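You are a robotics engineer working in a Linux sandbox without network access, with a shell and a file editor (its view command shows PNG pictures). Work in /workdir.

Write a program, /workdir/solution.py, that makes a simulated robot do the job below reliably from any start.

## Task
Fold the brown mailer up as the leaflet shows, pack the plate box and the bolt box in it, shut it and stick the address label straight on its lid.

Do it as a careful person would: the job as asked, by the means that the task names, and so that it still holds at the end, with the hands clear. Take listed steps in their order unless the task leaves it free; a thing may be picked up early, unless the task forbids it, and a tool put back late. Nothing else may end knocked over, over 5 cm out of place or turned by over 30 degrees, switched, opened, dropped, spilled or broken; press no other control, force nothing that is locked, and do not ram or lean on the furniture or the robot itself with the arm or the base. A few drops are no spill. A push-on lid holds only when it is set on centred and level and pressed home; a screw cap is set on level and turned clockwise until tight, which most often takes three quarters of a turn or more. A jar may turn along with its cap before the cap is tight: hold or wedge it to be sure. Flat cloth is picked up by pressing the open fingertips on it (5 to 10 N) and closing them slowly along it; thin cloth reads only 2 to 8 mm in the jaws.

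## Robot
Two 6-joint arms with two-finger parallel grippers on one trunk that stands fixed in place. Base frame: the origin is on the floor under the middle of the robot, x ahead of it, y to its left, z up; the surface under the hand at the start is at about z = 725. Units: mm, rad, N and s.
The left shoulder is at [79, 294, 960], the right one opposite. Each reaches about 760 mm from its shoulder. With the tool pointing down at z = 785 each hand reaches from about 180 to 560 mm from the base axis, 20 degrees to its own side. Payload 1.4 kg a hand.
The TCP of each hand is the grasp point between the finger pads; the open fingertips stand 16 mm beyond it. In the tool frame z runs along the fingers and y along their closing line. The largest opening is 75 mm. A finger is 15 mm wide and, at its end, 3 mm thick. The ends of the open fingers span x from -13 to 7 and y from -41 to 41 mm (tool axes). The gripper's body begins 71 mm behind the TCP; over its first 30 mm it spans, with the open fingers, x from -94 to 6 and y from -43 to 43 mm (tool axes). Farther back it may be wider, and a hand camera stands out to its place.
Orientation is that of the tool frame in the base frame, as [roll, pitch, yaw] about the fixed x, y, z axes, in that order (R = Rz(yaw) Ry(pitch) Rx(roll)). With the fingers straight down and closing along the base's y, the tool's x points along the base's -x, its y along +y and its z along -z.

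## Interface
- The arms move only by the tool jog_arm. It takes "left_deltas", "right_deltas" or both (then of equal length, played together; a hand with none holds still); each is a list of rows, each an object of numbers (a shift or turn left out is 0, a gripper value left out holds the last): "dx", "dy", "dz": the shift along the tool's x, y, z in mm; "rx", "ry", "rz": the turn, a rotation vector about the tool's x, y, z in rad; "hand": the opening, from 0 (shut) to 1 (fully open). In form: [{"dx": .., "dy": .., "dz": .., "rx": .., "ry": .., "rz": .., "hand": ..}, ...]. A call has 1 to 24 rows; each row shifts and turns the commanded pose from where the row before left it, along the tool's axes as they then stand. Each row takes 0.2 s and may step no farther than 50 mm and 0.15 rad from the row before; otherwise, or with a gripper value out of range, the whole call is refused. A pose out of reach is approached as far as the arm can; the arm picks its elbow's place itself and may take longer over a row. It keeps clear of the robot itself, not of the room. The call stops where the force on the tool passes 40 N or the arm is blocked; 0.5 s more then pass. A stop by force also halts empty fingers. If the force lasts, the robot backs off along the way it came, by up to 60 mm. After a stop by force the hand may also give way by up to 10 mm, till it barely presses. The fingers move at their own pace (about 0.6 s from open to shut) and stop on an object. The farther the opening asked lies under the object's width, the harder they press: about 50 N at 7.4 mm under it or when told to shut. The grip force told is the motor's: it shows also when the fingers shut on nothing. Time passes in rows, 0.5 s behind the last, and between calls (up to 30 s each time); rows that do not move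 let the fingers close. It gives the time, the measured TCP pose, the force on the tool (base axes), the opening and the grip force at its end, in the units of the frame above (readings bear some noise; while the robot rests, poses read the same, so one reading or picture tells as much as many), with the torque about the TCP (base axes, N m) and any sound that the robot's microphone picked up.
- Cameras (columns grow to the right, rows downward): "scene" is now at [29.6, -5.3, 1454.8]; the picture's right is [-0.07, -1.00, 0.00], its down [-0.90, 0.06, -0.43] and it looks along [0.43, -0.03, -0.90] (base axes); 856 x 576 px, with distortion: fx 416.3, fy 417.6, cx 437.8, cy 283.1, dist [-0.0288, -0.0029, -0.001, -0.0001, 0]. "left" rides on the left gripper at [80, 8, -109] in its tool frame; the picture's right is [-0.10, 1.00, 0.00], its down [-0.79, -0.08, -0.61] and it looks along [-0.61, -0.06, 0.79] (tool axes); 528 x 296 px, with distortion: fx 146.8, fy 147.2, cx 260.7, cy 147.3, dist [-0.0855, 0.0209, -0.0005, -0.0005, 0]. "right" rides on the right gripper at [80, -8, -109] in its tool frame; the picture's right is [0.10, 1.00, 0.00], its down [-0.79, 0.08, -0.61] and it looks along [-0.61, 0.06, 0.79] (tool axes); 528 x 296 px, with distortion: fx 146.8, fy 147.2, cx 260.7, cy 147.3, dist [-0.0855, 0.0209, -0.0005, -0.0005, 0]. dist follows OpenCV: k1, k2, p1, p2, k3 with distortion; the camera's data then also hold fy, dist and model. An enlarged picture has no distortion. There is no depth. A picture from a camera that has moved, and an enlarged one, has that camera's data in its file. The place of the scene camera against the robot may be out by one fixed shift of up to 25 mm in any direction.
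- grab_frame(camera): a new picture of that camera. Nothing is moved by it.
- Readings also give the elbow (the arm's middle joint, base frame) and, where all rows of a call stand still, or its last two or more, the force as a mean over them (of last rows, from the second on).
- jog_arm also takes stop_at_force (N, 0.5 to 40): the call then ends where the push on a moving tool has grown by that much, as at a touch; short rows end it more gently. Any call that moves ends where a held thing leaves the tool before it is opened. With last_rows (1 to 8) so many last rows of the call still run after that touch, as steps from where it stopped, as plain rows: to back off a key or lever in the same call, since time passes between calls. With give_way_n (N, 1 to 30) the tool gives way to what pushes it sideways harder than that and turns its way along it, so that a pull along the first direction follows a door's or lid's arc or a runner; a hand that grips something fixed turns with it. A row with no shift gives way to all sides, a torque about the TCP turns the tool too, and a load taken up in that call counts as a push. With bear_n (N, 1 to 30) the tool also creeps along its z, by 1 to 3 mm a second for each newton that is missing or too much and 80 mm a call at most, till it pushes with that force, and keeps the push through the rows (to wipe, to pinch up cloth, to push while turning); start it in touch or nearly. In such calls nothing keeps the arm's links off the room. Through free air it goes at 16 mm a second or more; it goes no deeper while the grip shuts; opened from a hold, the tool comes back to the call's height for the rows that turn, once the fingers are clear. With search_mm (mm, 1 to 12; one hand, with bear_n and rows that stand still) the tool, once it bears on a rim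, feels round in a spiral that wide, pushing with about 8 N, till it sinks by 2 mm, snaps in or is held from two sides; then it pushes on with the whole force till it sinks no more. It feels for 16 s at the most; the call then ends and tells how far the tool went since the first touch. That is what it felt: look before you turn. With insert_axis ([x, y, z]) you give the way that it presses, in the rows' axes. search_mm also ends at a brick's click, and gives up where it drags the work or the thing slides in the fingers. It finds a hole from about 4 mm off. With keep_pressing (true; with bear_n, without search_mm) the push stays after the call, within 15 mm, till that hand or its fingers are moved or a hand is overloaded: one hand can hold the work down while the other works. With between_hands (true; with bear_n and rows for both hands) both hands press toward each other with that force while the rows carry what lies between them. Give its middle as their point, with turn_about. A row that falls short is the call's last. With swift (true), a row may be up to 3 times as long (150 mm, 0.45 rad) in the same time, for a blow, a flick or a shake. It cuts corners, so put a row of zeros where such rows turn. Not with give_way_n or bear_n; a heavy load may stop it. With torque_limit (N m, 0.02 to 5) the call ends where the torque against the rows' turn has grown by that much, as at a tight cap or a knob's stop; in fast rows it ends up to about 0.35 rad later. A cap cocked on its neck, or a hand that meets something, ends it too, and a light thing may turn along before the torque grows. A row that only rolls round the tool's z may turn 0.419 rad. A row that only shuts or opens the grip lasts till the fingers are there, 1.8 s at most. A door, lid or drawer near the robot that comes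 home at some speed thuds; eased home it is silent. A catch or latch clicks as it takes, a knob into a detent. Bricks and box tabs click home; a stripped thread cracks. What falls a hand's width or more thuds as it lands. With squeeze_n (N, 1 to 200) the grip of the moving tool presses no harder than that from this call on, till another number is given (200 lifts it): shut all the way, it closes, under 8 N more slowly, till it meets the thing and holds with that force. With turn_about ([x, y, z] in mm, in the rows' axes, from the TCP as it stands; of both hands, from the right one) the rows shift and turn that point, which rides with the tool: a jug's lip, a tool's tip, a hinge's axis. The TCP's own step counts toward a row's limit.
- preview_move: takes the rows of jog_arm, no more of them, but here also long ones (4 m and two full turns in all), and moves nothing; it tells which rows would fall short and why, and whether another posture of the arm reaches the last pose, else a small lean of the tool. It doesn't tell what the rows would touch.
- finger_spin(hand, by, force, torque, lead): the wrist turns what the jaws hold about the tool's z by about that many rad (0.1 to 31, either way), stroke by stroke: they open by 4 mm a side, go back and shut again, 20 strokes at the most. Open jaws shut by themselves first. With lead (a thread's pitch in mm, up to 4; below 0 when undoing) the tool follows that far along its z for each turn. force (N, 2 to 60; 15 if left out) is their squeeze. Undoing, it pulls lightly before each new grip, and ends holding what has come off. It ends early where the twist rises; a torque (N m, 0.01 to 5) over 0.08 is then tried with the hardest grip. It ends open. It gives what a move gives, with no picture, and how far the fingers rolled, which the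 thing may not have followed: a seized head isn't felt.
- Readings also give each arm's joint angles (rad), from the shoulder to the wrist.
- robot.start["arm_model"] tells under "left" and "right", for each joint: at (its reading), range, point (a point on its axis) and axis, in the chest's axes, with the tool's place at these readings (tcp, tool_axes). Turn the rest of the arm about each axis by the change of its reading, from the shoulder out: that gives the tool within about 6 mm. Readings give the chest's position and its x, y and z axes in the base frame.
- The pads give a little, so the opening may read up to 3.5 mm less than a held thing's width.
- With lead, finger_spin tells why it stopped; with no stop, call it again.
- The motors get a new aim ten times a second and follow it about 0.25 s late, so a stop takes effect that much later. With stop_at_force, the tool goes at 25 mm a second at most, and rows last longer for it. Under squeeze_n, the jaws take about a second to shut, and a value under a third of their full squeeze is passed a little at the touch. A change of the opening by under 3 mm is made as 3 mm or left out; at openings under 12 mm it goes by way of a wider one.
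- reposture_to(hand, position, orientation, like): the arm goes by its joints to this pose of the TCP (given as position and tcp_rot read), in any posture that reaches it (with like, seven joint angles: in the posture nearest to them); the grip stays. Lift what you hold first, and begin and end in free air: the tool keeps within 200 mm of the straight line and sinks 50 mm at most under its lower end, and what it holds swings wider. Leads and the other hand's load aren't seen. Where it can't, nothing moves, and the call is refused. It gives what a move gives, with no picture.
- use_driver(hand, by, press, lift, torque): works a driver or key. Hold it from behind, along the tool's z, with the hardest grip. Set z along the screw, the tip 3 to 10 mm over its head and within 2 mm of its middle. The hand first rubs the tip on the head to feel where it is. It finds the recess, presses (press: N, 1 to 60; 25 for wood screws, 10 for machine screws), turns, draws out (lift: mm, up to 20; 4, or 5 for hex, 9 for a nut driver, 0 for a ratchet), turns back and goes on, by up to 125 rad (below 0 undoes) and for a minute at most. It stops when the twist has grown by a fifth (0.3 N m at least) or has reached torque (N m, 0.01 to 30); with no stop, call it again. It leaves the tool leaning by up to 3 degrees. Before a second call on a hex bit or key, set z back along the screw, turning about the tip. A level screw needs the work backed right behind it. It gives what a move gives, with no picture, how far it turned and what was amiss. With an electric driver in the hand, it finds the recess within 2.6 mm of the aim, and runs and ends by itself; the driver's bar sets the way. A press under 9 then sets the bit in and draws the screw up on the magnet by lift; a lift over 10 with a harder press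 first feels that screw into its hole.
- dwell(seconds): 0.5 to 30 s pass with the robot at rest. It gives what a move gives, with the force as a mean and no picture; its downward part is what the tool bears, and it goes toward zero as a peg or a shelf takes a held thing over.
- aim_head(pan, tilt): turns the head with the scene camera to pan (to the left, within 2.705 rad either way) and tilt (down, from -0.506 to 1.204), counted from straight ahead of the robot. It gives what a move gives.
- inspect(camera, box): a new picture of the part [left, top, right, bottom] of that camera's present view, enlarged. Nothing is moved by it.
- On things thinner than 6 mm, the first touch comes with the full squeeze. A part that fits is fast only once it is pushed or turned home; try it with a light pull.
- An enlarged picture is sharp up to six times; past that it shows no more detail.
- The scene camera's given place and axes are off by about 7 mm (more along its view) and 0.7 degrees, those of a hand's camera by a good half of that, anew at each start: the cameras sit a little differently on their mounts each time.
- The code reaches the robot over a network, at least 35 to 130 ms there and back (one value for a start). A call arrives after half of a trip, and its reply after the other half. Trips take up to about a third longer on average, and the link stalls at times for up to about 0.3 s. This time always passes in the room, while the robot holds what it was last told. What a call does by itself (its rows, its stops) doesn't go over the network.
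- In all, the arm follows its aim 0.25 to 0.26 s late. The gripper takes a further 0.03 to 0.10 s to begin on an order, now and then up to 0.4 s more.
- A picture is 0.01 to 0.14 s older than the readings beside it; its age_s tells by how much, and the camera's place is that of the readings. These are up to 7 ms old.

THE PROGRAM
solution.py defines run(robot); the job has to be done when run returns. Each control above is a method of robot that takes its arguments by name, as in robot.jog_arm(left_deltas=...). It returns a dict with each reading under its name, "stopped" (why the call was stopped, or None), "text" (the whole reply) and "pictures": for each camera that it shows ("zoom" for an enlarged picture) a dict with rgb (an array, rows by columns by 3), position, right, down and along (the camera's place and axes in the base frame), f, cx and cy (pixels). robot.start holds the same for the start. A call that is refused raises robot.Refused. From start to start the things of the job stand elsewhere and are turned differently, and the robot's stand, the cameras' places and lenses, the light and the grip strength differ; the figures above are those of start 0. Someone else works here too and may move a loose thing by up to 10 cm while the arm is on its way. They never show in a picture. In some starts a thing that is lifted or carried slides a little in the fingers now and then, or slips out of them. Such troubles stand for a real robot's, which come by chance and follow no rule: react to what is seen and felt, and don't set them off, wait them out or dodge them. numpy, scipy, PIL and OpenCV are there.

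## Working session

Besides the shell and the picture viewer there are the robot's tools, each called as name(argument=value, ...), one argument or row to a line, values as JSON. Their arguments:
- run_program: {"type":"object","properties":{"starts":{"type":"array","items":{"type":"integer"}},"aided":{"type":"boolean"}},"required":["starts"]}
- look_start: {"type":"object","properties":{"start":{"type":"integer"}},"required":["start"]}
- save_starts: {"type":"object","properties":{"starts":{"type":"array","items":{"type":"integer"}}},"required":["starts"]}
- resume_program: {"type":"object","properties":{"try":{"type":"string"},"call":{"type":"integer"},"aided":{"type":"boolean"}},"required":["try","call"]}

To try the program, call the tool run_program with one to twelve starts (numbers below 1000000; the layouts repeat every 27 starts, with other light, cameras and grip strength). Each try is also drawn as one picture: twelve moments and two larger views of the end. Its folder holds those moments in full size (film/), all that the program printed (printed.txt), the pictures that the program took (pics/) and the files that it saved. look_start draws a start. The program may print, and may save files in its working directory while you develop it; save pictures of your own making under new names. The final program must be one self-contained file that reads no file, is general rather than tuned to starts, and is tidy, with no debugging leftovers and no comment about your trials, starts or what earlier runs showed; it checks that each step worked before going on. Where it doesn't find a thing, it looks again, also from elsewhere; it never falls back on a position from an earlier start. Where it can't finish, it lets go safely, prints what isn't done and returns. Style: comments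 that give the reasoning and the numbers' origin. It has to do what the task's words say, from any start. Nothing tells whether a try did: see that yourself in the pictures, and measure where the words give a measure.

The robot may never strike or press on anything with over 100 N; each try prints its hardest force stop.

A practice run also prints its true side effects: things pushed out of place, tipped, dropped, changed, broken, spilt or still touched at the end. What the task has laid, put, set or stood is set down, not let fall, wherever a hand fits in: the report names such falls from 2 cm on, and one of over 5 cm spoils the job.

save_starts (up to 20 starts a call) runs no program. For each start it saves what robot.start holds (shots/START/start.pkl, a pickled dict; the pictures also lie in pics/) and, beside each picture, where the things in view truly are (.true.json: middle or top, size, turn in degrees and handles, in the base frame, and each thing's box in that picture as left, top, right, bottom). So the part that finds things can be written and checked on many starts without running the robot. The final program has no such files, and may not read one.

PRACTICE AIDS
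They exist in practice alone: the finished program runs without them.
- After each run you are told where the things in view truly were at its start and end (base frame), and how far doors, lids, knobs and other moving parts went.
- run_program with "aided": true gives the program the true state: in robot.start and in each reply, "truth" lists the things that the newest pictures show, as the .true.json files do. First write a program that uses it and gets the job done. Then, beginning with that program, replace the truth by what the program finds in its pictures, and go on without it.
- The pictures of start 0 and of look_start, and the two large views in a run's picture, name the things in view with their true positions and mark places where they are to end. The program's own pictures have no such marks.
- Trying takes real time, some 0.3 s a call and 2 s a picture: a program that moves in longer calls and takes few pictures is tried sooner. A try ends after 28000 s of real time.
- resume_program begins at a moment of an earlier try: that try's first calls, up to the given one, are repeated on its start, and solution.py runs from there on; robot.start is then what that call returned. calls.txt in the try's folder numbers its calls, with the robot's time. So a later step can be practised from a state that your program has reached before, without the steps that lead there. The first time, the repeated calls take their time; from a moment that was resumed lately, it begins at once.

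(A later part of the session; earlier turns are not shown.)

```bash
cd /workdir && cat src/o_fold.py
```

```text
    def track(self, hand, aims, stride=2, slack=np.inf, **options):
        """Plays pushes a few at a time, each time making up for how far the soft arm has fallen short.
        That is done along the push only: friction ties the finger to the card in the other ways."""
        bias = 0.0
        for k in range(0, len(aims), stride):
            part = aims[k:k + stride]
            self.play(hand, [a.moved(bias * unit(a.force), force=a.force) for a in part], **options)
            miss = part[-1].point - self.mailer.local(self.rig.tip(hand, part[-1].at))
            way = unit(part[-1].force)
            bias = np.clip(bias + 0.7 * miss @ way * (not self.dry), -20, 20)
            self.trace(f"miss {miss} bias {bias:.0f}", hand)
            if np.linalg.norm(miss - min(miss @ way, 0) * way) > slack:
                raise Blocked("the finger is held back")

    def pry(self, move, roll, shift):
        """Rolls the hand by `roll` degrees, standing `shift` mm farther out. Tells whether the flap then
        presses on the finger."""
        rig, hand, stand, inner, wide = self.rig, move.hand, move.stand.moved(shift * move.hinge.flat), move.inner, move.wide
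        axis, push = self.mailer.R @ np.cross(move.hinge.flat, move.hinge.raised), -20 * UP
        # The squeeze draws the inner fingertip towards the crease, so the arm pulls against that.
        pull = push - move.pull * self.mailer.R @ move.hinge.flat
        rolled = lambda angle, opening, force: Aim(pivot.point, turn(axis * np.radians(angle)) @ pivot.R, opening, force, inner(max(opening, move.length + 2)))
        self.play(hand, [stand.moved(8 * UP)], step=8)
        miss = (stand.point - self.mailer.local(rig.tip(hand, stand.at))) * (1 - UP)
        both = Aim(stand.tcp + move.R @ inner(0) + miss, move.R, wide, at=inner(0))
        self.play(hand, [both.moved(3 * UP), both, both.moved(0, force=-10 * UP)], step=8)
        for _ in range(2):
            rig.go({hand: rig.here(hand, inner(0.8 * wide)).moved(0, force=push)}, step=8)
        # The inner fingertip slides at about 14 N. The jaws are told an opening at which they press so
        # hard with that tip still inside the crease; left to shut, they would draw it onto the flap.
        rig.go({hand: [rig.aims[hand].moved(0, move.length + move.spare + more, pull) for more in (3.5, 3.5, 0, 0)]}, squeeze_n=200)
        pivot = rig.here(hand, inner(move.length + 2))
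        rig.go({hand: [rolled(a, move.length + (move.spare if a < 20 else -2.6), pull) for a in np.linspace(0, roll, 8)]}, swing=0.05)
        risen = rig.squeeze(hand) > 1.5
        rig.go({hand: [rolled(roll, wide, push)] * 2 + [rolled(a, wide, push / 2) for a in np.linspace(roll, 1, 4)]}, swing=0.1)
        self.let_go(hand, 14)
        return risen or self.dry

    def start_flap(self, name, moves, nips):
        """Pries the named flap in one of the given ways, while the other hand holds the base. The first
        hold on the edge is only as deep as the card is thick, so a stiff flap is raised a little first, in
        up to `nips` goes; then the finger can take it from lower down. Tells whether it stays up."""
        move = moves[self.arrange(*[move.work for move in moves])]
        self.hold(OTHER[move.hand], BASE, lambda x, y: abs(x + 40 * SIDE[move.hand]) + abs(y), move.work[move.hand],
                  [{name: angle} for angle in (12, 30, 55)], force=18)
        self.travel(move.hand, move.stand.moved(25 * UP).placed(self.mailer))
        shifts = itertools.islice(itertools.cycle((-1, -4, 2, -2, 0)), self.tried.count(name), None)
        self.tried += [name, (name, move.hand)]
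        any(self.pry(move, 26, next(shifts)) for _ in range(nips))
        self.pry(move, 44, -1 if nips else next(shifts))
        self.let_go(move.hand)
        self.let_go(OTHER[move.hand])
        self.angles[name] = 18
        self.park()
        self.review(sweep(name, 0, 40))
        return self.raised(name)

    def raised(self, name):
        """A pried flap springs back to 16 degrees or more; the look can take a flat one for up to 11."""
        return name in self.tried and self.bent(name) > 12

    def fold_front(self):
        if self.bent("front") < 25:
            pries = [Pry(hand, crease("front", {}, x=SIDE[hand] * 45), 62, vec(-SIDE[hand], 0, 0), 35, True) for hand in HANDS]
            # A pry that has failed twice is left to the other hand, if that has room for it.
            fresh = [pry for pry in pries if self.tried.count(("front", pry.hand)) < 2]
            if not self.start_flap("front", fresh if len(fresh) == 1 and self.best_place(fresh[0].work)[1] > 5 else pries, 6):
                return
        moves = [FrontFold(hand, self.bent("front")) for hand in HANDS]
        move = moves[self.arrange(*[move.work for move in moves])]
        hand = move.hand
        self.travel(hand, move.entry[0].placed(self.mailer))
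        self.hold(OTHER[hand], BASE, lambda x, y: abs(x + SIDE[hand] * 30) + 2 * y, move.work[hand], move.shapes, force=22)
        self.play(hand, move.entry, step=10)
        self.track(hand, move.arc, step=10)
        self.rig.wait(8)
        self.trace("over", hand)
        self.play(hand, move.out, step=15)
        self.angles["front"] = 81
        self.let_go(OTHER[hand])

    def fold_back(self):
        ready = lambda move: not move.flat or self.bent(f"{move.hand} wing") > 25

        def score(move):
            pry = np.inf if ready(move) else max(self.best_place(pry.work)[0] for pry in move.pries)
            return min(pry, self.best_place(move.work)[0]) - 6 * self.tried.count(move.hand)
        move = max((BackFold(hand, self.angles) for hand in HANDS), key=score)
        hand, grip = move.hand, move.grip
        self.tried.append(hand)
        if not ready(move) and not self.start_flap(f"{hand} wing", move.pries, 1):
            return
        self.arrange(move.work)
        self.travel(hand, move.entry[0].placed(self.mailer))
        self.hold(OTHER[hand], BASE, lambda x, y: abs(x) - 2 * y, move.first[::2], [{"back": a} for a in (70, 86)])
        self.play(hand, move.entry, step=10)
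        self.play(hand, move.pinch[:-1], step=10)
        self.play(hand, move.pinch[-1:] * 3, squeeze_n=12)
        self.trace("pinched", hand)
        self.track(hand, move.first, step=12)
        self.trace("up", hand)
        # The lid would come down on a hand that stands on the base, so that hand moves to the side flap.
        self.play(hand, [grip(a) for a in (74, 64, 54, 44)], step=20)
        self.let_go(OTHER[hand], 70)
        self.angles["back"] = 44
        self.hold(OTHER[hand], FLAPS[OTHER[hand]], lambda x, y: abs(x), move.second[::2], [{"back": a} for a in (90, 110, 125, move.over)])
        self.track(hand, move.second, step=12)
        self.rig.wait(8)
        self.trace("over", hand)
        self.play(hand, [grip(a) for a in np.linspace(move.over, 82, 7)], step=20)
        self.play(hand, [grip(82).moved(0, 30)] * 2, squeeze_n=200)
        self.play(hand, [grip(82).moved(-60 * grip(82).R[:, 2], 30)], step=15)
        self.angles.update({"back": 81, f"{hand} wing": 5})
        self.let_go(OTHER[hand])

    def pusher(self, hand, stations):
        """Aims for a shut fingertip at each station (point, push, the card's shape there; mailer frame).
        Of all chains of attitudes, it takes the one that keeps best clear of card, things and joint limits."""
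        rig, R = self.rig, self.mailer.R @ ATTITUDES
        other, costs = rig.balls(OTHER[hand]), []
        for k, (point, push, shape) in enumerate(stations):
            tree = cKDTree(np.vstack([self.mailer(card_points(shape)), *self.things.values()]))
            # Neither edge of the triangular finger may pass through the card.
            edges = np.vstack([R @ edge for edge in (vec(0, 0, -1), unit(vec(-1, 0, -1)))])
            crossed = Card(self.mailer, shape).cast(self.mailer(point), edges).min(1).reshape(2, -1).min(0) < 100
            cost = 2e4 * crossed
            # The first station must also be open to a hand that comes in along its fingers.
            for back in (0,) if k else (0, 25, 55):
                tcp = self.mailer(point) - np.einsum("nij,nj->ni", R, leading(ATTITUDES, push)) - back * R[..., 2]
                margin = rig.margin(hand, tcp, R)
                cost += (40 * np.maximum(0.35 - margin, 0)) ** 2 + 2e5 * np.maximum(0.08 - margin, 0)
                good = cost < cost.min() + 2e4
                centres, radii = balls = arm_balls(rig.arms[hand], tcp[good], R[good], 0)
                free = np.minimum(tree.query(centres, distance_upper_bound=70)[0], centres[..., 2] - self.table) - radii
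                # The farther a part is from the fingertip, the less sure its place.
                need = np.minimum(0.35 * (np.linalg.norm(centres - self.mailer(point), axis=-1) - 10), 25)
                cost[good] += (np.maximum(need - free, 0) ** 2 * 8 / (np.maximum(need, 0) + 3)).max(1) + np.maximum(45 - gap(balls, other), 0) ** 2
            costs.append(cost)
        chain, total = cheapest_chain(costs, SWING_COST)
        self.note(f"pusher cost {total:.0f}", *[f"{np.degrees(np.arctan2(*R[1::-1, 2])):.0f}/{np.degrees(np.arccos(-R[2, 2])):.0f}/{np.degrees(np.arctan2(*R[1::-1, 0])):.0f}" for R in ATTITUDES[chain]])
        return [Aim(point, R, 0, push, leading(R, push)) for (point, push, _), R in zip(stations, ATTITUDES[chain])]

    def push_flap(self, hand, name, over, rest, spot, force, seconds=5):
        """Pushes the standing flap `name` to the angle `over` by a finger on `spot` (panel, x, y), keeps it
        there till the crease has set, and backs out. It should spring back to `rest`."""
        if self.locked:
            self.hold_wall(OTHER[hand])
        elif not self.holding:
            self.hold(OTHER[hand], FLAPS[OTHER[hand]], lambda x, y: abs(x), force=18)
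        start = self.angles.get(name, 0)
        way = np.sign(over - start)

        def station(angle, behind, force):
            shape = {**self.angles, name: angle}
            point, normal = outside(shape, *spot, behind if way > 0 else -behind - CARD)
            return point, way * force * normal, shape
        angles = np.linspace(start + 5 * way, over, int(abs(over - start) / 14) + 2)
        first, *arc = self.pusher(hand, [station(start, 18, 1e-3)] + [station(a, 0, force) for a in angles])
        clear = first.moved(-55 * first.R[:, 2])
        self.approach(hand, clear)
        self.play(hand, [first], step=15)
        self.track(hand, arc, 3, step=12)
        self.rig.wait(seconds)
        self.play(hand, [a.moved(0) for a in arc[::-1]] + [first, clear], step=25)
        self.angles[name] = rest
        self.trace("done", hand)

    def fold_ear(self, hand, wall):
        name = f"{hand} {wall} ear"
        self.push_flap(hand, name, 158, 90, (name, SIDE[hand] * 149, 86 if wall == "back" else -86), 1.0)

    def right_wall(self, hand, wall):
        spot = (f"{hand} wing", SIDE[hand] * 128, 195) if wall == "back" else ("front", SIDE[hand] * 70, -108)
        self.push_flap(hand, wall, 96, 79, spot, 1.0 if wall == "back" else 3.0, 1)

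    def flatten_wing(self, hand):
        name = f"{hand} wing"
        self.push_flap(hand, name, -15, 0, (name, SIDE[hand] * 135, 195), 1.2, 4)

    def roll_side(self, hand):
        move = SideRoll(hand, self.bent(f"{hand} outer"), self.bent(f"{hand} top", f"{hand} inner"))
        rig, root = self.rig, move.root
        self.arrange(together(move.work, self.handle() or move.stand))
        self.travel(hand, move.entry[0].placed(self.mailer))
        if self.locked:
            self.hold_wall(OTHER[hand])
        else:
            self.hold(OTHER[hand], BASE, lambda x, y: abs(x + 50 * SIDE[hand]) + abs(y), move.work[hand], [move.shape(90, 90)], force=18)
        self.look()
        self.play(hand, move.entry, step=10)
        # On its right way the finger keeps within 10 mm of its aims.
        self.track(hand, move.lift, 4, slack=18, step=12)
        self.trace("lifted", hand)
        self.track(hand, move.bend, slack=18, step=10)
        # The inner wall passes the ears only while the outer one stands within 84 to 91 degrees.
        for shift in np.outer((0, 3, -3, 6, -6), root.flat):
            bias = np.zeros(3)
            for aim in move.close[:-3]:
                for _ in range(3):
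                    self.play(hand, [aim.moved(bias + shift, force=aim.force)], step=6)
                    miss = aim.point + shift - self.mailer.local(rig.tip(hand, fingertip(aim.R, root.flat, rig.opening(hand))))
                    bias = np.clip(bias + 0.8 * miss * (1, 0, 0.6) * (not self.dry), (-15, 0, -5), (15, 0, 8))
                    if abs(miss[0]) < 1.6 and miss[2] > -4:
                        break
                if miss[2] < -8:
                    self.trace(f"jam {miss}", hand)
                    break
            else:
                break
        self.play(hand, [a.moved(bias * (1, 0, 0) + shift, force=a.force) for a in move.close[-3:]], step=6)
        return move

    def latch_side(self, move, latched):
        """Rolling the hand about its palm works as a cam, and draws the inner wall down into its slots."""
        rig, hand = self.rig, move.hand
        x, y = self.mailer.local(rig.tip(hand, PALM))[0], move.palm[1]
        excess = 0.0

        def press(roll, force, squeeze, opening=0):
            """The hand sinks as the wall gives, so the force is fed forward from where it has got to; gives
            how far it sank. With over 22 N on its palm the robot stops, which does the wall no harm."""
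            nonlocal excess
            palm = np.clip(self.mailer.local(rig.tip(hand, PALM)), (x, y - 9, 0), (x, y + 5, np.inf))
            aim = Aim(palm, move.attitude(roll), opening, -max(force - excess, 4) * UP, PALM).placed(self.mailer)
            if rig.margin(hand, *rig.arms[hand].command(aim)) > 0.02 or roll < 10:
                try:
                    rig.go({hand: [aim] * 2}, step=8, swing=0.04, squeeze_n=float(squeeze))
                    excess = np.clip(excess + 0.6 * (rig.force(hand)[2] - force - 2) * (force > 15), 0, 8)
                except Blocked as reason:
                    if "blocked" not in str(reason):
                        raise
                    excess = min(excess + 3, 8)
            return palm[2] - self.mailer.local(rig.tip(hand, PALM))[2]
        press(0, 8, 35, 13)
        for force, squeeze in ((20, 26), (20, 32), (22, 28), (22, 34), (24, 30), (24, 38)):
            for part in (0.5, 0.8, 1, 1, 1, 1):
                if latched() or press(7, part * (force - 2), 9) < 2.5 and part == 1:
                    break
            # Outer wall, ears and inner wall read 9 mm or more.
            if rig.opening(hand) < 7.5 and not latched() and not self.dry:
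                raise Blocked("the side wall is not between the fingers")
            # A hard squeeze by an upright hand would only lever the wall's top up against the palm.
            for roll in (5, 10, 15, 20, 24, 28, 32):
                if not latched():
                    press(roll, force, np.interp(roll, (5, 20), (15, squeeze)))
        self.trace(f"latch {roll} {force} clicks {rig.clicks}", hand)
        rig.clicks += self.dry
        if not latched():
            raise Blocked("the tabs do not click")
        # The tabs click as they enter, and a straight press drives them home. The load comes off
        # before the jaws open, or the hand would drop onto the wall.
        last, wide = rig.aims[hand], max(rig.opening(hand) + 4, 22)
        rig.go({hand: [last.moved(0, force=-4 * UP)] + [last.moved(0, wide, -4 * UP)] * 2}, step=12)
        excess = 0.0
        for force in (6, 16, 22):
            press(3, force, 200, 22)
        # The hand stays on the finished wall, to hold the box and to move it.
        self.release()
        for roll in (3, 8, 8):
            press(roll, 14, 200, 4)
        self.holding = hand

    def close_side(self, hand):
        """The tabs' click is the proof of a locked wall; its folds hide each other from the camera."""
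        clicks = self.rig.clicks

        def latched():
            if self.rig.clicks > clicks:
                self.locked.add(hand)
                self.angles.update(locked_shape([hand]))
            return hand in self.locked
        try:
            self.latch_side(self.roll_side(hand), latched)
        finally:
            latched()

    def release(self):
        """Takes the hand that holds the mailer off it."""
        rig, hand = self.rig, self.holding
        if not hand:
            return
        aim = rig.aims[hand]
        if np.array_equal(aim.at, PALM):
            # The fingers reach deep down both faces of the wall, so they leave it in their own plane.
            rig.go({hand: aim.moved(0, force=-4 * UP)}, step=12)
            here = rig.here(hand, PALM).moved(0, 44)
            up = unit(UP - here.R[:, 1] * here.R[2, 1])
            rig.go({hand: [here.moved(0, force=-4 * UP)] * 3 + [here, here.moved(25 * up)]}, step=8)
        elif rig.opening(hand) < 20:
            rig.go({hand: [aim.moved(0)] + [aim.moved(0, 26)] * 2}, step=8)
        self.let_go(hand, 70)
        self.travel(hand, self.home(hand))
```

```bash
cd /workdir && cat src/c_rig.py src/m_job.py
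```

```text
# ---------------------------------------------------------------- moving the hands

class Rig:
    """Both arms. The robot takes relative rows only, so the commanded poses are kept here."""

    def __init__(self, robot):
        self.robot, self.reading = robot, robot.start
        chest = np.array(robot.start["chest position"], float)
        self.arms = {h: Arm(robot.start["arm_model"][h], chest) for h in HANDS}
        self.commanded = {h: self.read(h) for h in HANDS}
        self.mounts = {h: (robot.start["pictures"][h]["position"] - self.read(h)[0]) @ self.read(h)[1] for h in HANDS}
        self.aims = {h: self.here(h) for h in HANDS}
        self.clicks, self.adrift = 0, set()

    def read(self, hand):
        return (np.array(self.reading[hand + "_position"], float),
                Rotation.from_euler("xyz", self.reading[hand + "_tcp_rot"]).as_matrix())

    def pose(self, hand):
        return self.arms[hand].true(*self.read(hand))

    def camera_error(self, hand, read, errors=None):
        """The rigid motion (R, t) from where the hand's camera is said to be to where it is."""
        arm = self.arms[hand]
        errors = arm.errors if errors is None else errors
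        p, R = arm.true(*read, errors)
        Q = R @ turn(np.radians(errors[12:])) @ read[1].T
        return Q, p + R @ (self.mounts[hand] + errors[9:12]) - Q @ (read[0] + read[1] @ self.mounts[hand])

    def tip(self, hand, at=TIP):
        p, R = self.pose(hand)
        return p + R @ at

    def here(self, hand, at=TIP):
        return Aim(self.tip(hand, at), self.pose(hand)[1], at=at)

    def force(self, hand):
        """The force on the tool."""
        return np.array(self.reading[hand + "_ft_force"], float)

    def opening(self, hand):
        return self.reading[hand + "_gripper_width"]

    def squeeze(self, hand):
        return self.reading[hand + "_gripper_force"]

    def call(self, control, **arguments):
        try:
            self.reading = getattr(self.robot, control)(**arguments)
        except self.robot.Refused as reason:
            self.aims = {h: self.here(h) for h in HANDS}
            raise Blocked(reason) from None
        self.clicks += self.reading["text"].count("click")

    def rows(self, goals, step, swing):
        """Cuts the way through `goals` ({hand: (position, attitude, opening)}) into rows.
        Each comes with the commanded poses that it leads to."""
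        now, rows = dict(self.commanded), []
        for goal in goals:
            start = dict(now)
            turns = {h: rotvec(start[h][1].T @ goal[h][1]) for h in goal}
            count = int(np.ceil(max(1, *(max(np.linalg.norm(goal[h][0] - start[h][0]) / step,
                                             np.linalg.norm(turns[h]) / swing) - 1e-6 for h in goal))))
            for share in np.arange(1, count + 1) / count:
                row = {}
                for h, (end, _, opening) in goal.items():
                    p, R = start[h][0] + (end - start[h][0]) * share, start[h][1] @ turn(turns[h] * share)
                    delta = np.r_[now[h][1].T @ (p - now[h][0]), rotvec(now[h][1].T @ R)]
                    row[h] = dict(zip(("dx", "dy", "dz", "rx", "ry", "rz"), map(float, delta)))
                    if opening is not None:
                        row[h]["hand"] = float(np.clip(opening / OPEN, 0, 1))
                    now[h] = p, R
                rows.append((row, dict(now)))
        return rows

    def send(self, goals, step, swing, **options):
        """Plays `goals`. If it is stopped, it gives the reason and the goals (for both hands) that are left."""
        rows = self.rows(goals, step, swing)
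        for first in range(0, len(rows), 24):
            part = rows[first:first + 24]
            self.call("jog_arm", **{h + "_deltas": [row[h] for row, _ in part] for h in part[0][0]}, **options)
            reason = self.reading["stopped"] or "".join(re.findall(r"\w+ hand out of reach.*?row \d+", self.reading["text"])[:1])
            if reason:
                # A stop changes the commands of both hands, and so does a row that falls short.
                self.reckon()
                return reason, [{h: (*poses[h], OPEN * row[h]["hand"] if "hand" in row.get(h, ()) else None) for h in HANDS}
                                for row, poses in rows[first + int(re.search(r"row (\d+)", reason)[1]) - 1:]]
            self.commanded = part[-1][1]
        return None, []

    def go(self, paths, step=30.0, swing=0.13, **options):
        """Plays {hand: aim or list of aims} together, `step` mm and `swing` rad a row at the most."""
        paths = {h: path if isinstance(path, list) else [path] for h, path in paths.items()}
        aims = [{h: path[min(i, len(path) - 1)] for h, path in paths.items()} for i in range(max(map(len, paths.values())))]
        goals, left = [{h: (*self.arms[h].command(a), a.opening) for h, a in both.items()} for both in aims], np.inf
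        while True:
            reason, goals = self.send(goals, step, swing, **options)
            if not reason:
                return self.aims.update(aims[-1])
            # A pressing finger that slips on the card can jolt the force reading past its limit, and card may spring
            # out from between the fingers. Neither is a reason to give up, unless the move gets no farther.
            hand = re.search(r"(left|right) hand", reason)[1]
            pressing = any(a.force.any() for a in [self.aims[hand], *paths.get(hand, ())])
            go_on = len(goals) < left - 1 and ("held thing" in reason or pressing and "force" in reason)
            # A stop takes the load off both arms; the one that held the card down gets it back first.
            for h in HANDS:
                if self.aims[h].force[2] < -10 and (go_on or h != hand):
                    self.send([{h: (*goals[0][h][:2], None)}], 10, swing)
            if not go_on:
                self.aims = {h: self.here(h) for h in HANDS}
                raise Blocked(reason)
            step, left = min(step, 12), len(goals)

    def reckon(self):
        """Works out the hands' commands, roughly: the load that is read stems from how far each joint trails
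        them. A newton of noise makes 6 mm, so several readings are taken."""
        loads = []
        for seconds in [1.5] + [0.5] * 9:
            self.wait(seconds)
            loads.append([(self.force(hand), self.reading[hand + "_wrist_torque"]) for hand in HANDS])
        for hand, (force, torque) in zip(HANDS, np.mean(loads, 0)):
            arm, (p, R) = self.arms[hand], self.read(hand)
            q = arm.solve(p, R, False)[0]
            p0, R0, pts, axs = arm.chain(q)
            torques = np.cross(axs, p0 - pts) @ force / 1000 + axs @ torque
            p1, R1 = arm.chain(q - torques / arm.STIFFNESS / 1.06)[:2]
            self.commanded[hand] = p + p1 - p0, R1 @ R0.T @ R
        self.adrift = set(HANDS)

    def reset(self, hand):
        """Gives a hand in free air its present pose as its command, which is then known exactly again."""
        pose = self.read(hand)
        self.call("reposture_to", hand=hand, position=self.reading[hand + "_position"],
                  orientation=self.reading[hand + "_tcp_rot"], like=self.reading[hand + "_joint angles"])
        self.commanded[hand] = pose
        self.adrift.discard(hand)

    def settle(self, hand, aim):
        """Goes to an aim in free air and makes up for sag and friction. Gives a function that does so for
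        other aims nearby."""
        shift, spin = np.zeros(3), np.zeros(3)
        mend = lambda a: Aim(a.point + shift, turn(spin) @ a.R, a.opening, a.force, a.at)
        for _ in range(4):
            self.go({hand: mend(aim)}, step=15)
            miss, twist = aim.point - self.tip(hand, aim.at), rotvec(aim.R @ self.pose(hand)[1].T)
            if np.linalg.norm(miss) < 1.2 and np.linalg.norm(twist) < 0.012:
                break
            shift, spin = np.clip(shift + 0.8 * miss, -15, 15), np.clip(spin + 0.8 * twist, -0.08, 0.08)
        return mend

    def wait(self, seconds):
        self.call("dwell", seconds=seconds)

    def touch(self, hand, aim):
        """Lowers the tool point from where it is onto the surface at `aim`; gives the height read there."""
        self.go({hand: [aim.moved(12 * UP), aim.moved(-2 * UP), aim.moved(-4 * UP, force=-3 * UP)]}, step=7)
        return self.tip(hand, aim.at)[2]

    def press(self, hand, aim, force):
        """Stands the hand on `aim` with a downward force. The arm is stiff that way, so the full force is
        fed forward from the pose read in a light touch, not from the pose aimed at."""
        self.go({hand: [aim.moved(6 * UP), aim, aim.moved(0, force=-9 * UP)]}, step=8)
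        self.go({hand: self.here(hand, aim.at).moved(0, aim.opening, -force * UP)}, step=6)

    def balls(self, hand, aim=None, opening=None):
        aim = aim or self.aims[hand]
        return arm_balls(self.arms[hand], aim.tcp, aim.R, self.opening(hand) if opening is None else opening)

    def margin(self, hand, p, R):
        """How far poses are from the arm's limits (rad). The robot refuses poses with any part of the
        hand within 170 mm of the trunk's middle plane; 100 mm from there count as one radian."""
        balls = hand_balls(OPEN)
        ahead = (p[..., None, 0] + R[..., 0, :] @ balls[:, :3].T - balls[:, 3]).min(-1)
        return np.minimum(self.arms[hand].solve(p, R)[1], (ahead - 160) / 100)

    def glide(self, hand, start, end):
        """Waypoints from one aim to another with all joints turning evenly, which keeps off their limits."""
        arm = self.arms[hand]
        a, b = arm.solve(start.tcp, start.R)[0], arm.solve(end.tcp, end.R)[0]
        poses = [arm.place(q) for q in np.linspace(a, b, int(max(np.abs(b - a).max() / 0.1, np.linalg.norm(end.tcp - start.tcp) / 25)) + 2)[1:-1]]
        return [Aim(p + R @ TIP, R, end.opening) for p, R in poses] + [end]


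# ---------------------------------------------------------------- the job

# Where fingertips may stand on the card: x from, to, y from, to.
BASE = (-100, 100, -58, 58)
LID = ("lid", "tuck", "left wing", "right wing")
FLAPS = {"left": (-168, -110, -58, 58), "right": (110, 168, -58, 58)}


def stack(aims):
    return np.array([a.tcp for a in aims]), np.array([a.R for a in aims])


def together(*works):
    return {hand: sum((work.get(hand, []) for work in works), []) for hand in HANDS if any(hand in work for work in works)}


def apart(a, b):
    """How far two frames differ (mm), with a degree as the 2 mm that it makes at the box's corners."""
    return np.linalg.norm(a.origin - b.origin) + 2 * abs(wrap(a.yaw - b.yaw))


def sweep(name, low, high, step=20):
    return [{name: angle} for angle in np.arange(low, high + 1, step)]


class Job:
    def __init__(self, robot):
        self.robot, self.rig = robot, Rig(robot)
        self.table, self.edge = 725.0, 0.0
        self.mailer, self.angles = None, dict.fromkeys(CREASES, np.float64(0))
        self.blocks, self.things = {}, {}
        self.holding, self.locked, self.packed, self.tried = None, set(), set(), []
        self.random = np.random.default_rng(1)
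        self.scene, self.scene_error = robot.start["pictures"]["scene"], (np.eye(3), np.zeros(3))

    # ------------------------------------------------------------ looking

    def view(self, camera, points=None, hidden_by=None):
        """A new picture; with `points` an enlarged one of the part that shows them."""
        rig = self.rig
        error = self.scene_error if camera == "scene" else rig.camera_error(camera, rig.read(camera))
        balls = [rig.balls(h, rig.here(h)) for h in HANDS]
        balls = np.vstack([b[0] for b in balls]), np.concatenate([b[1] for b in balls])
        if points is None:
            picture = self.robot.grab_frame(camera=camera)["pictures"][camera]
            self.scene = picture if camera == "scene" else self.scene
        else:
            whole = View(self.scene, balls, error)
            pixels = whole.project(points)
            low, high = np.maximum(pixels.min(0) - 20, 0), np.minimum(pixels.max(0) + 20, whole.size - 1)
            picture = self.robot.inspect(camera=camera, box=[int(v) for v in (*low, *high)])["pictures"]["zoom"]
        return View(picture, balls, error, hidden_by)

    def search(self, view):
        """Searches the whole view for the mailer, first within 60 degrees of its last turn; a shut box only
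        there, as it looks the same either way round. Gives its place and the share of its outline that shows."""
        turns = [] if self.mailer is None else [self.mailer.yaw + np.arange(-60, 61, 4)]
        best = None, -1
        for yaws in turns + [range(-180, 180, 4)] * int(self.bent("lid") < 45):
            card = Card(locate_card(view, self.angles, self.table, yaws), self.angles)
            card, found, _ = fit_card([view], card, {"place": (15, 4), "camera": (3, 0.3)}, (8, 6, 4, 3, 3))
            self.note(f"search {share(found):.2f} {card.frame.origin} {card.frame.yaw:.0f}")
            best = max(best, (card.frame, share(found)), key=lambda option: option[1])
            if best[1] > 0.5:
                break
        return best

    def find_mailer(self):
        """Searches with the hands out of the way, and with the head turned otherwise if that is not enough."""
        for pan, tilt in ((0.08, 1.05), (0.08, 0.9), (-0.3, 1.05), (0.45, 1.05)):
            self.robot.aim_head(pan=pan, tilt=tilt)
            frame, matched = self.search(self.view("scene"))
            if matched > 0.5:
                self.mailer = frame
                return
        raise GiveUp("the mailer is not to be seen")

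    def approach(self, hand, aim):
        """Takes the hand to an aim in the mailer's frame. A mailer that no hand holds may be moved meanwhile."""
        self.travel(hand, aim.placed(self.mailer))
        if self.holding or self.dry:
            return
        view = self.view("scene")
        here = share(fit_card([view], Card(self.mailer, self.angles), {"place": (1.5, 0.5)}, (3, 3))[1])
        self.note(f"approach {here:.2f}")
        if here < 0.6:
            frame, there = self.search(view)
            moved = there > here + 0.1 and apart(frame, self.mailer) > 8
            self.mailer = frame if moved else self.mailer
            if moved or here < 0.3:
                raise Blocked("the mailer is not where it was")

    def look(self, *doubts, place=(6, 2)):
        """Measures the mailer anew. Each doubt is a list of shapes that some creases may have by now;
        `place` says how far (mm, degrees) it may have moved. Gives the share of its outline that was found."""
        region = self.mailer(np.vstack([card_points({**self.angles, **shape}) for shapes in ([{}], *doubts) for shape in shapes]))
        view = self.view("scene", np.vstack([region + 20 * way for way in np.r_[np.eye(3), -np.eye(3)][[0, 1, 3, 4]]]))
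        slack = {"place": place, "camera": (0.7, 0.1), **{name: 2.5 for name in CREASES if name not in locked_shape(self.locked)}}
        card, found, _ = fit_card([view], Card(self.mailer, self.angles), slack, (40, 30, 20, 12, 8, 5, 4, 4))
        for shapes in doubts:
            card = likeliest(view, card, shapes)
        if doubts:
            card, found, _ = fit_card([view], card, {**slack, "place": (3, 1)}, (8, 5, 4, 4))
        self.note(f"look share {share(found):.2f} moved {self.mailer.local(card.frame.origin)[:2]} {card.frame.yaw - self.mailer.yaw:.1f}")
        self.shown(view, card, doubts)
        self.mailer, self.angles = card.frame, {**card.angles, **locked_shape(self.locked)}
        return share(found)

    def shown(self, view, card, doubts):
        pass

    def viewpoints(self, hand, count):
        """Poses over the blank whose pictures show much of its outline, with the wrist as varied as can be."""
        random, tree, outline = self.random, self.obstacles(), self.mailer(card_points({}))
        options = []
        while len(options) < 150:
            R = pointing(random.uniform(-180, 180), random.uniform(0, 55), random.uniform(-180, 180))
            aim = Aim(self.mailer(random.uniform(-200, 200), random.uniform(-130, 250), random.uniform(60, 140)), R, 0)
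            # The hand's camera sits 80 mm out and 109 mm back, and looks 38 degrees across the fingers.
            sight = unit(outline - aim.tcp - R @ vec(80, 0, -109)) @ R
            shown = (np.abs(sight @ vec(0.79, 0, 0.61)) < 0.85 * (sight @ vec(-0.61, 0, 0.79))) & (sight[:, 0] > -0.85)
            if shown.mean() > 0.55 and self.reach(hand, [aim]) > 0.2 and self.clearance(hand, [aim], tree)[0] > 50:
                options.append(aim)
        joints = self.rig.arms[hand].solve(*stack(options))[0]
        chosen = [int(np.argmax([a.point[2] - 200 * a.R[2, 2] for a in options]))]
        while len(chosen) < count:
            chosen.append(np.linalg.norm(joints[:, None] - joints[chosen], axis=2).min(1).argmax())
        return [options[chosen[0]]] + [options[i] for i in sorted(chosen[1:], key=lambda i: joints[i, 5])]

    def touch_spot(self, hand):
        """Where the hand reaches the blank best; if it hardly does, a spot on the bare table near it."""
        spots = [(x, 0, CARD) for x in range(-200, 201, 25)] + [(x, y, CARD) for x in (-70, 0, 70) for y in range(-90, 271, 30)]
        spots += [(x, y, 0) for x in range(-450, 451, 50) for y in range(-350, 551, 50)]
        aims = [Aim(self.mailer(*spot), pointing(0, 0, 180), 0) for spot in spots]
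        bare = np.array([spot[2] == 0 for spot in spots])
        room = np.minimum(100 * self.rig.margin(hand, *stack(aims)), [aim.point[0] - self.edge - 15 for aim in aims])
        free = np.minimum(self.clearance(hand, aims, self.obstacles(), table=False), self.obstacles().query([aim.point for aim in aims])[0] - 25)
        return aims[np.where(bare, np.minimum(np.minimum(room, free + 10), 20) - np.linalg.norm(spots, axis=1) / 100, room).argmax()]

    def calibrate(self):
        """Lets each hand look at the flat blank and touch it. Tells whether the blank lay still meanwhile."""
        calibration, first = Calibration(self.rig, self.mailer), self.mailer
        for hand in HANDS:
            count = 0
            for aim in self.viewpoints(hand, 8):
                self.travel(hand, aim)
                self.rig.wait(0.5)
                view = self.view(hand)
                _, found, covariance = fit_card([view], Card(self.mailer, {}), {"camera": (15, 5)}, (25, 25, 16, 12, 8, 5, 4, 3, 3))
                if share(found) > 0.65:
                    misses = calibration.add_view(hand, view, covariance[-6:, -6:])
                    self.mailer, count = calibration.frame(), count + 1
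            if count < 5:
                return False
            # Pictures leave some doubt how far the camera is behind the fingertips; a touch settles it.
            spot = self.touch_spot(hand)
            self.travel(hand, spot.moved(25 * UP))
            self.rig.touch(hand, spot)
            misses = calibration.add_touch(hand, spot.point[2])
            self.mailer = calibration.frame()
            self.let_go(hand)
            self.park()
        if apart(self.search(self.view("scene"))[0], first) > 5:
            return False
        view = self.view("scene", self.mailer(card_points({})))
        found = fit_card([view], Card(self.mailer, {}), {"camera": (15, 1)}, (40, 30, 16, 12, 8, 5, 4, 3, 3))[1]
        self.scene_error = view.error()
        self.note(f"calibrated misses {misses * 10} scene {share(found):.2f} {view.eye - view.told[0]} {calibration.found * 10}")
        return True

    # ------------------------------------------------------------ getting about

    def obstacles(self, card=True):
        clouds = list(self.things.values()) + ([self.mailer(card_points(self.angles))] if card and self.mailer is not None else [])
        return cKDTree(np.vstack(clouds + [np.zeros(3)]))

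    def clearance(self, hand, aims, tree, table=True):
        """For each aim the arm's least distance from things, table, robot and other arm."""
        opening = self.rig.opening(hand) if aims[-1].opening is None else aims[-1].opening
        centres, radii = balls = arm_balls(self.rig.arms[hand], *stack(aims), opening)
        free = np.minimum(tree.query(centres)[0] - 3, centres[..., 2] - self.table + 20 * (not table)) - radii
        return np.minimum(free.min(-1), gap(balls, self.rig.balls(OTHER[hand])) - 15)

    def reach(self, hand, aims):
        return self.rig.margin(hand, *stack(aims)).min()

    def room(self, hand, aims, names):
        """How much room (mm) aims in the mailer's frame leave to things and to the named panels.
        The distance from the arm's limits counts too, with 100 mm for a radian."""
        arm, aims = self.rig.arms[hand], [a.placed(self.mailer) for a in aims]
        tree = cKDTree(np.vstack([self.mailer(card_points(self.angles, names)), *self.things.values()]))
        commands = map(np.array, zip(*[arm.command(a) for a in aims]))
        balls = [arm_balls(arm, a.tcp, a.R, a.opening) for a in aims]
        free = min((tree.query(centres)[0] - radii).min() for centres, radii in balls)
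        return min(free, 100 * self.reach(hand, aims), 100 * self.rig.margin(hand, *commands).min())

    def home(self, hand, aside=400):
        return Aim(vec(300, -SIDE[hand] * aside, self.table + 230), pointing(0, 10, 180), self.rig.aims[hand].opening)

    def park(self, aside=400):
        """Takes the hands that hold nothing to the sides, where they hide nothing."""
        for hand in HANDS:
            if hand != self.holding:
                self.travel(hand, self.home(hand, aside))

    def travel(self, hand, goal):
        """Takes a hand that is clear of everything to `goal`. Where something is in the way, three
        waypoints (near the start, halfway, near the goal) are shifted at random till it is passed."""
        rig, random = self.rig, np.random.default_rng(0)
        if np.linalg.norm(goal.point - rig.aims[hand].point) < 1 and np.allclose(goal.R, rig.aims[hand].R):
            return
        tree = self.obstacles()
        start = Aim(rig.aims[hand].point, rig.aims[hand].R, goal.opening, at=rig.aims[hand].at)
        need = min(20, self.clearance(hand, [start, goal], tree).min() - 1)
        margin = min(0.06, self.reach(hand, [start, goal]) - 0.01)
        direct = rig.glide(hand, start, goal)
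        anchors = start, direct[(len(direct) - 1) // 2], goal

        def rate(shifts):
            stops = [start] + [a.moved(shift) for a, shift in zip(anchors, shifts) if shift.any()] + [goal]
            path = [a for one, two in zip(stops, stops[1:]) for a in rig.glide(hand, one, two)]
            lack = np.maximum(need - self.clearance(hand, path, tree), 0) + 300 * np.maximum(margin - rig.margin(hand, *stack(path)), 0)
            return lack.sum() + 3 * lack.max() + 0.01 * np.abs(shifts).sum(), lack.max(), shifts, path
        best = rate(np.zeros((3, 3)))
        for attempt in range(400):
            if best[1] < 0.5 + attempt / 100:
                break
            change = random.normal((0, 0, 0.5), 1, (3, 3)) * random.choice((10, 30, 60)) * (random.random((3, 1)) < 0.6)
            best = min(best, rate(best[2] * (random.random() > 0.1) + change), key=lambda option: option[0])
        self.note(f"travel {hand} attempt {attempt} lack {best[1]:.0f} need {need:.0f}")
        rig.go({hand: best[3]}, step=45, swing=0.145)
        # In free air a hand whose command is known comes within 4 mm of its aim.
        if hand in rig.adrift or np.linalg.norm(rig.tip(hand, goal.at) - goal.point) > 8:
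            self.note(f"reset {hand}")
            rig.reset(hand)
            rig.go({hand: goal})

    def note(self, *text):
        pass
```

```bash
cd /workdir && cat src/s_steps.py src/z_run.py
```

```text
    # ------------------------------------------------------------ the steps and their checks

    def recover(self):
        """Opens the hands a little, backs them out along their fingers and upwards, and parks them."""
        for tries_left in (2, 1, 0):
            try:
                for hand in sorted(HANDS, key=lambda h: h == self.holding):
                    unloaded = self.rig.here(hand)
                    here = unloaded.moved(0, min(self.rig.opening(hand) + 14, OPEN))
                    ways = [[here.moved(-back * here.R[:, 2]), here.moved(up * UP - back * here.R[:, 2])]
                            for back, up in ((35, 45), (35, 15), (10, 45), (0, 30))]
                    way = max(ways, key=lambda way: min(self.reach(hand, way), 0.03))
                    # A hand at the end of its reach is left to `park`, which takes it back by its joints.
                    if tries_left and here.point[2] < self.table + 260 and np.linalg.norm(here.point - self.home(hand).point) > 40:
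                        self.rig.go({hand: [unloaded] + [here] * 3 + way * int(self.reach(hand, way) > -0.03)}, step=12, squeeze_n=200)
                self.holding = None
                self.park()
                return
            except Blocked as reason:
                self.note(f"BLOCKED recover: {reason}")
                if not tries_left:
                    raise GiveUp("an arm is stuck") from None

    def review(self, *doubts, place=(6, 2)):
        """Measures the mailer anew, and searches for it if it is not where it was."""
        before, doubts = (self.mailer, self.angles), [shapes for shapes in doubts if locked_shape(self.locked).keys().isdisjoint(shapes[0])]
        options = [(self.look(*doubts, place=place), self.mailer, self.angles)]
        # Some 60 % or more of the outline are found where the mailer is, and 10 % by chance.
        for aside, enough in ((400, 0.6), (560, 0.35)):
            if max(option[0] for option in options) > enough:
                break
            self.release()
            self.park(aside)
            for shapes in itertools.product(*[(shapes[0], shapes[len(shapes) // 2], shapes[-1]) for shapes in doubts[:1]]):
                self.mailer, self.angles = before[0], {**before[1], **dict(*shapes)}
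                self.mailer = self.search(self.view("scene"))[0]
                options.append((self.look(*doubts, place=(15, 4)), self.mailer, self.angles))
                if options[-1][0] > 0.7:
                    break
        matched, self.mailer, self.angles = max(options, key=lambda option: option[0])
        if matched < 0.35:
            raise GiveUp("the mailer is not to be seen")

    def ensure(self, what, done, step, *doubts, tries=4, anyway=False):
        """Takes `step` till a look at the mailer shows that it is `done`; with `anyway` once in any case."""
        for count in range(tries + 1):
            if (count == tries or not anyway) and done():
                return
            if count == tries:
                raise GiveUp(what)
            self.begun(what, count)
            try:
                step()
                anyway = False
                self.park()
            except Blocked as reason:
                self.note(f"BLOCKED {what}: {reason}")
                self.trace("blocked", "left")
                self.recover()
            self.review(*doubts)

    def persist(self, step):
        """Takes up a step again if a move between its checked parts was stopped. What is done is not redone."""
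        for _ in range(3):
            try:
                return step()
            except Blocked as reason:
                self.note(f"BLOCKED step: {reason}")
                trouble = str(reason)
                self.recover()
        raise GiveUp(trouble)

    def finish(self):
        """Leaves the hands clear."""
        try:
            self.release()
            self.park()
        except Blocked:
            with contextlib.suppress(GiveUp):
                self.recover()

    def begun(self, what, count):
        pass

    def get_ready(self):
        for _ in range(3):
            self.park()
            self.find_mailer()
            self.note_room()
            if self.calibrate():
                self.look()
                self.note_room()
                return
        raise GiveUp("the hands' cameras do not show the mailer")

    def note_room(self):
        view = self.view("scene")
        self.edge, self.things["leaflet"] = locate_edge(view, self.table), locate_leaflet(view, self.table)
        self.survey(list(SIZES))
        self.park()

    def within(self, low, high, crease):
        return lambda: low <= self.bent(crease) <= high

    def fold_walls(self):
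        # The inner side walls can be pried only while nothing else stands in the hand's way.
        for hand in HANDS:
            inner = f"{hand} inner"
            pries = [Pry(hand, crease(inner, {}), 61, way * AWAY, lean) for lean in (22, 40) for way in (1, -1)]
            self.ensure(f"the {hand} side does not come off the table", lambda: self.raised(inner), lambda: self.start_flap(inner, pries, 0), tries=6)
        self.ensure("the front wall does not stand", self.within(66, 110, "front"), self.fold_front, sweep("front", 0, 80, 10), tries=6)
        self.ensure("the back wall does not stand", self.within(66, 110, "back"), self.fold_back, sweep("back", 0, 80, 10),
                    *[sweep(f"{hand} wing", -20, 40) for hand in HANDS], *[sweep(f"{hand} back ear", -40, 20) for hand in HANDS], tries=6)

    def fold_side(self, hand):
        move, wing = SideRoll(hand), f"{hand} wing"
        # A wall that leans out is seen edge-on, and looks like one that leans in; but none springs back to over 85.
        walls = {wall: sweep(wall, 55, 85, 10) for wall in ("back", "front")}

        def attempt():
            ears = together(move.ear, self.handle() or move.stand)
            if min(self.bent(f"{hand} {wall} ear") for wall in ("back", "front")) < 72:
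                self.arrange(together(ears, move.work) if self.best_place(together(ears, move.work))[1] > 5 else ears)
            for wall, shapes in walls.items():
                ear = f"{hand} {wall} ear"
                self.ensure(f"the {ear} is not folded in", self.within(72, 115, ear), lambda: self.fold_ear(hand, wall),
                            sweep(ear, -40, 120), shapes, sweep(wing, -20, 60))
            self.ensure(f"the {wing} is in the way", self.within(-40, 18, wing), lambda: self.flatten_wing(hand), sweep(wing, -20, 60), walls["back"])
            if not self.locked:
                # Pushing ears and wing makes the walls sink, till the first side holds them.
                for wall, shapes in walls.items():
                    self.ensure(f"the {wall} wall has sunk", self.within(73, 115, wall), lambda: self.right_wall(hand, wall), shapes, sweep(wing, -20, 60),
                                anyway=self.bent(wall) < 78)
                self.release()
            self.begun(f"{hand} side roll", 0)
            self.close_side(hand)
        self.ensure(f"the {hand} side wall is not locked", lambda: hand in self.locked, attempt,
                    [move.shape(up, over) for up in (0, 25, 50, 70) for over in (25, 50, 80, 110, 140)], *walls.values(), tries=5)

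    def pack_boxes(self):
        for name in ("plate box", "bolt box"):
            self.ensure(f"the {name} is not packed", lambda: self.stowed(name), lambda: self.pack(name), tries=5)

    def shut(self):
        """Shuts the box at a place where the label can be laid on it too."""
        for hand in HANDS:
            wing = f"{hand} wing"
            self.ensure(f"the {wing} is not folded in", self.within(78, 110, wing), lambda: self.fold_wing(hand), sweep(wing, -20, 120))
        shutting = together(TuckFold(self.angles).work, LidFold({**self.angles, "tuck": 68}).work, {"right": [front_grip("right")]})
        self.arrange(*[together(shutting, grip.work) for grip in self.label_grips()])
        self.ensure("the tuck is not folded", lambda: self.bent("tuck") > 50, self.fold_tuck, sweep("lid", -30, 30, 10), sweep("tuck", 0, 100))
        self.ensure("the lid is not shut", lambda: self.bent("lid") > 70, self.fold_lid, sweep("lid", 0, 90, 10))
        self.press_lid()

    def press_lid(self):
        self.ensure("the lid does not stay shut", lambda: self.bent("lid") > 86, lambda: self.dab([vec(0, -35, 64)], 11), sweep("lid", 60, 90, 10))

    def label(self):
        self.ensure("the label is not on the lid", self.labelled, self.stick_label, tries=5)
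        label = self.blocks["label"]
        spots = [self.mailer.local(label(x, y, 0)) for y in (25, 0, -25) for x in (-30, 0, 30)]
        self.ensure("the label is not pressed on", self.labelled, lambda: self.dab(spots, 11), sweep("lid", 70, 90, 10), anyway=True)
        self.press_lid()
        # Straight, to a careful eye, is within 5 degrees.
        if abs(wrap(self.blocks["label"].yaw - self.mailer.yaw)) > 5:
            raise GiveUp("the label does not lie straight")


def run(robot):
    job = Job(robot)
    steps = {"find the mailer": job.get_ready, "raise front and back wall": job.fold_walls,
             "fold the left side": lambda: job.fold_side("left"), "fold the right side": lambda: job.fold_side("right"),
             "pack the boxes": job.pack_boxes, "shut the box": job.shut, "stick the label on": job.label}
    for count, step in enumerate(steps.values()):
        try:
            job.persist(step)
        except GiveUp as reason:
            print(f"Stopped because {reason}. Not done: {', '.join(list(steps)[count:])}.")
            break
    job.finish()
```

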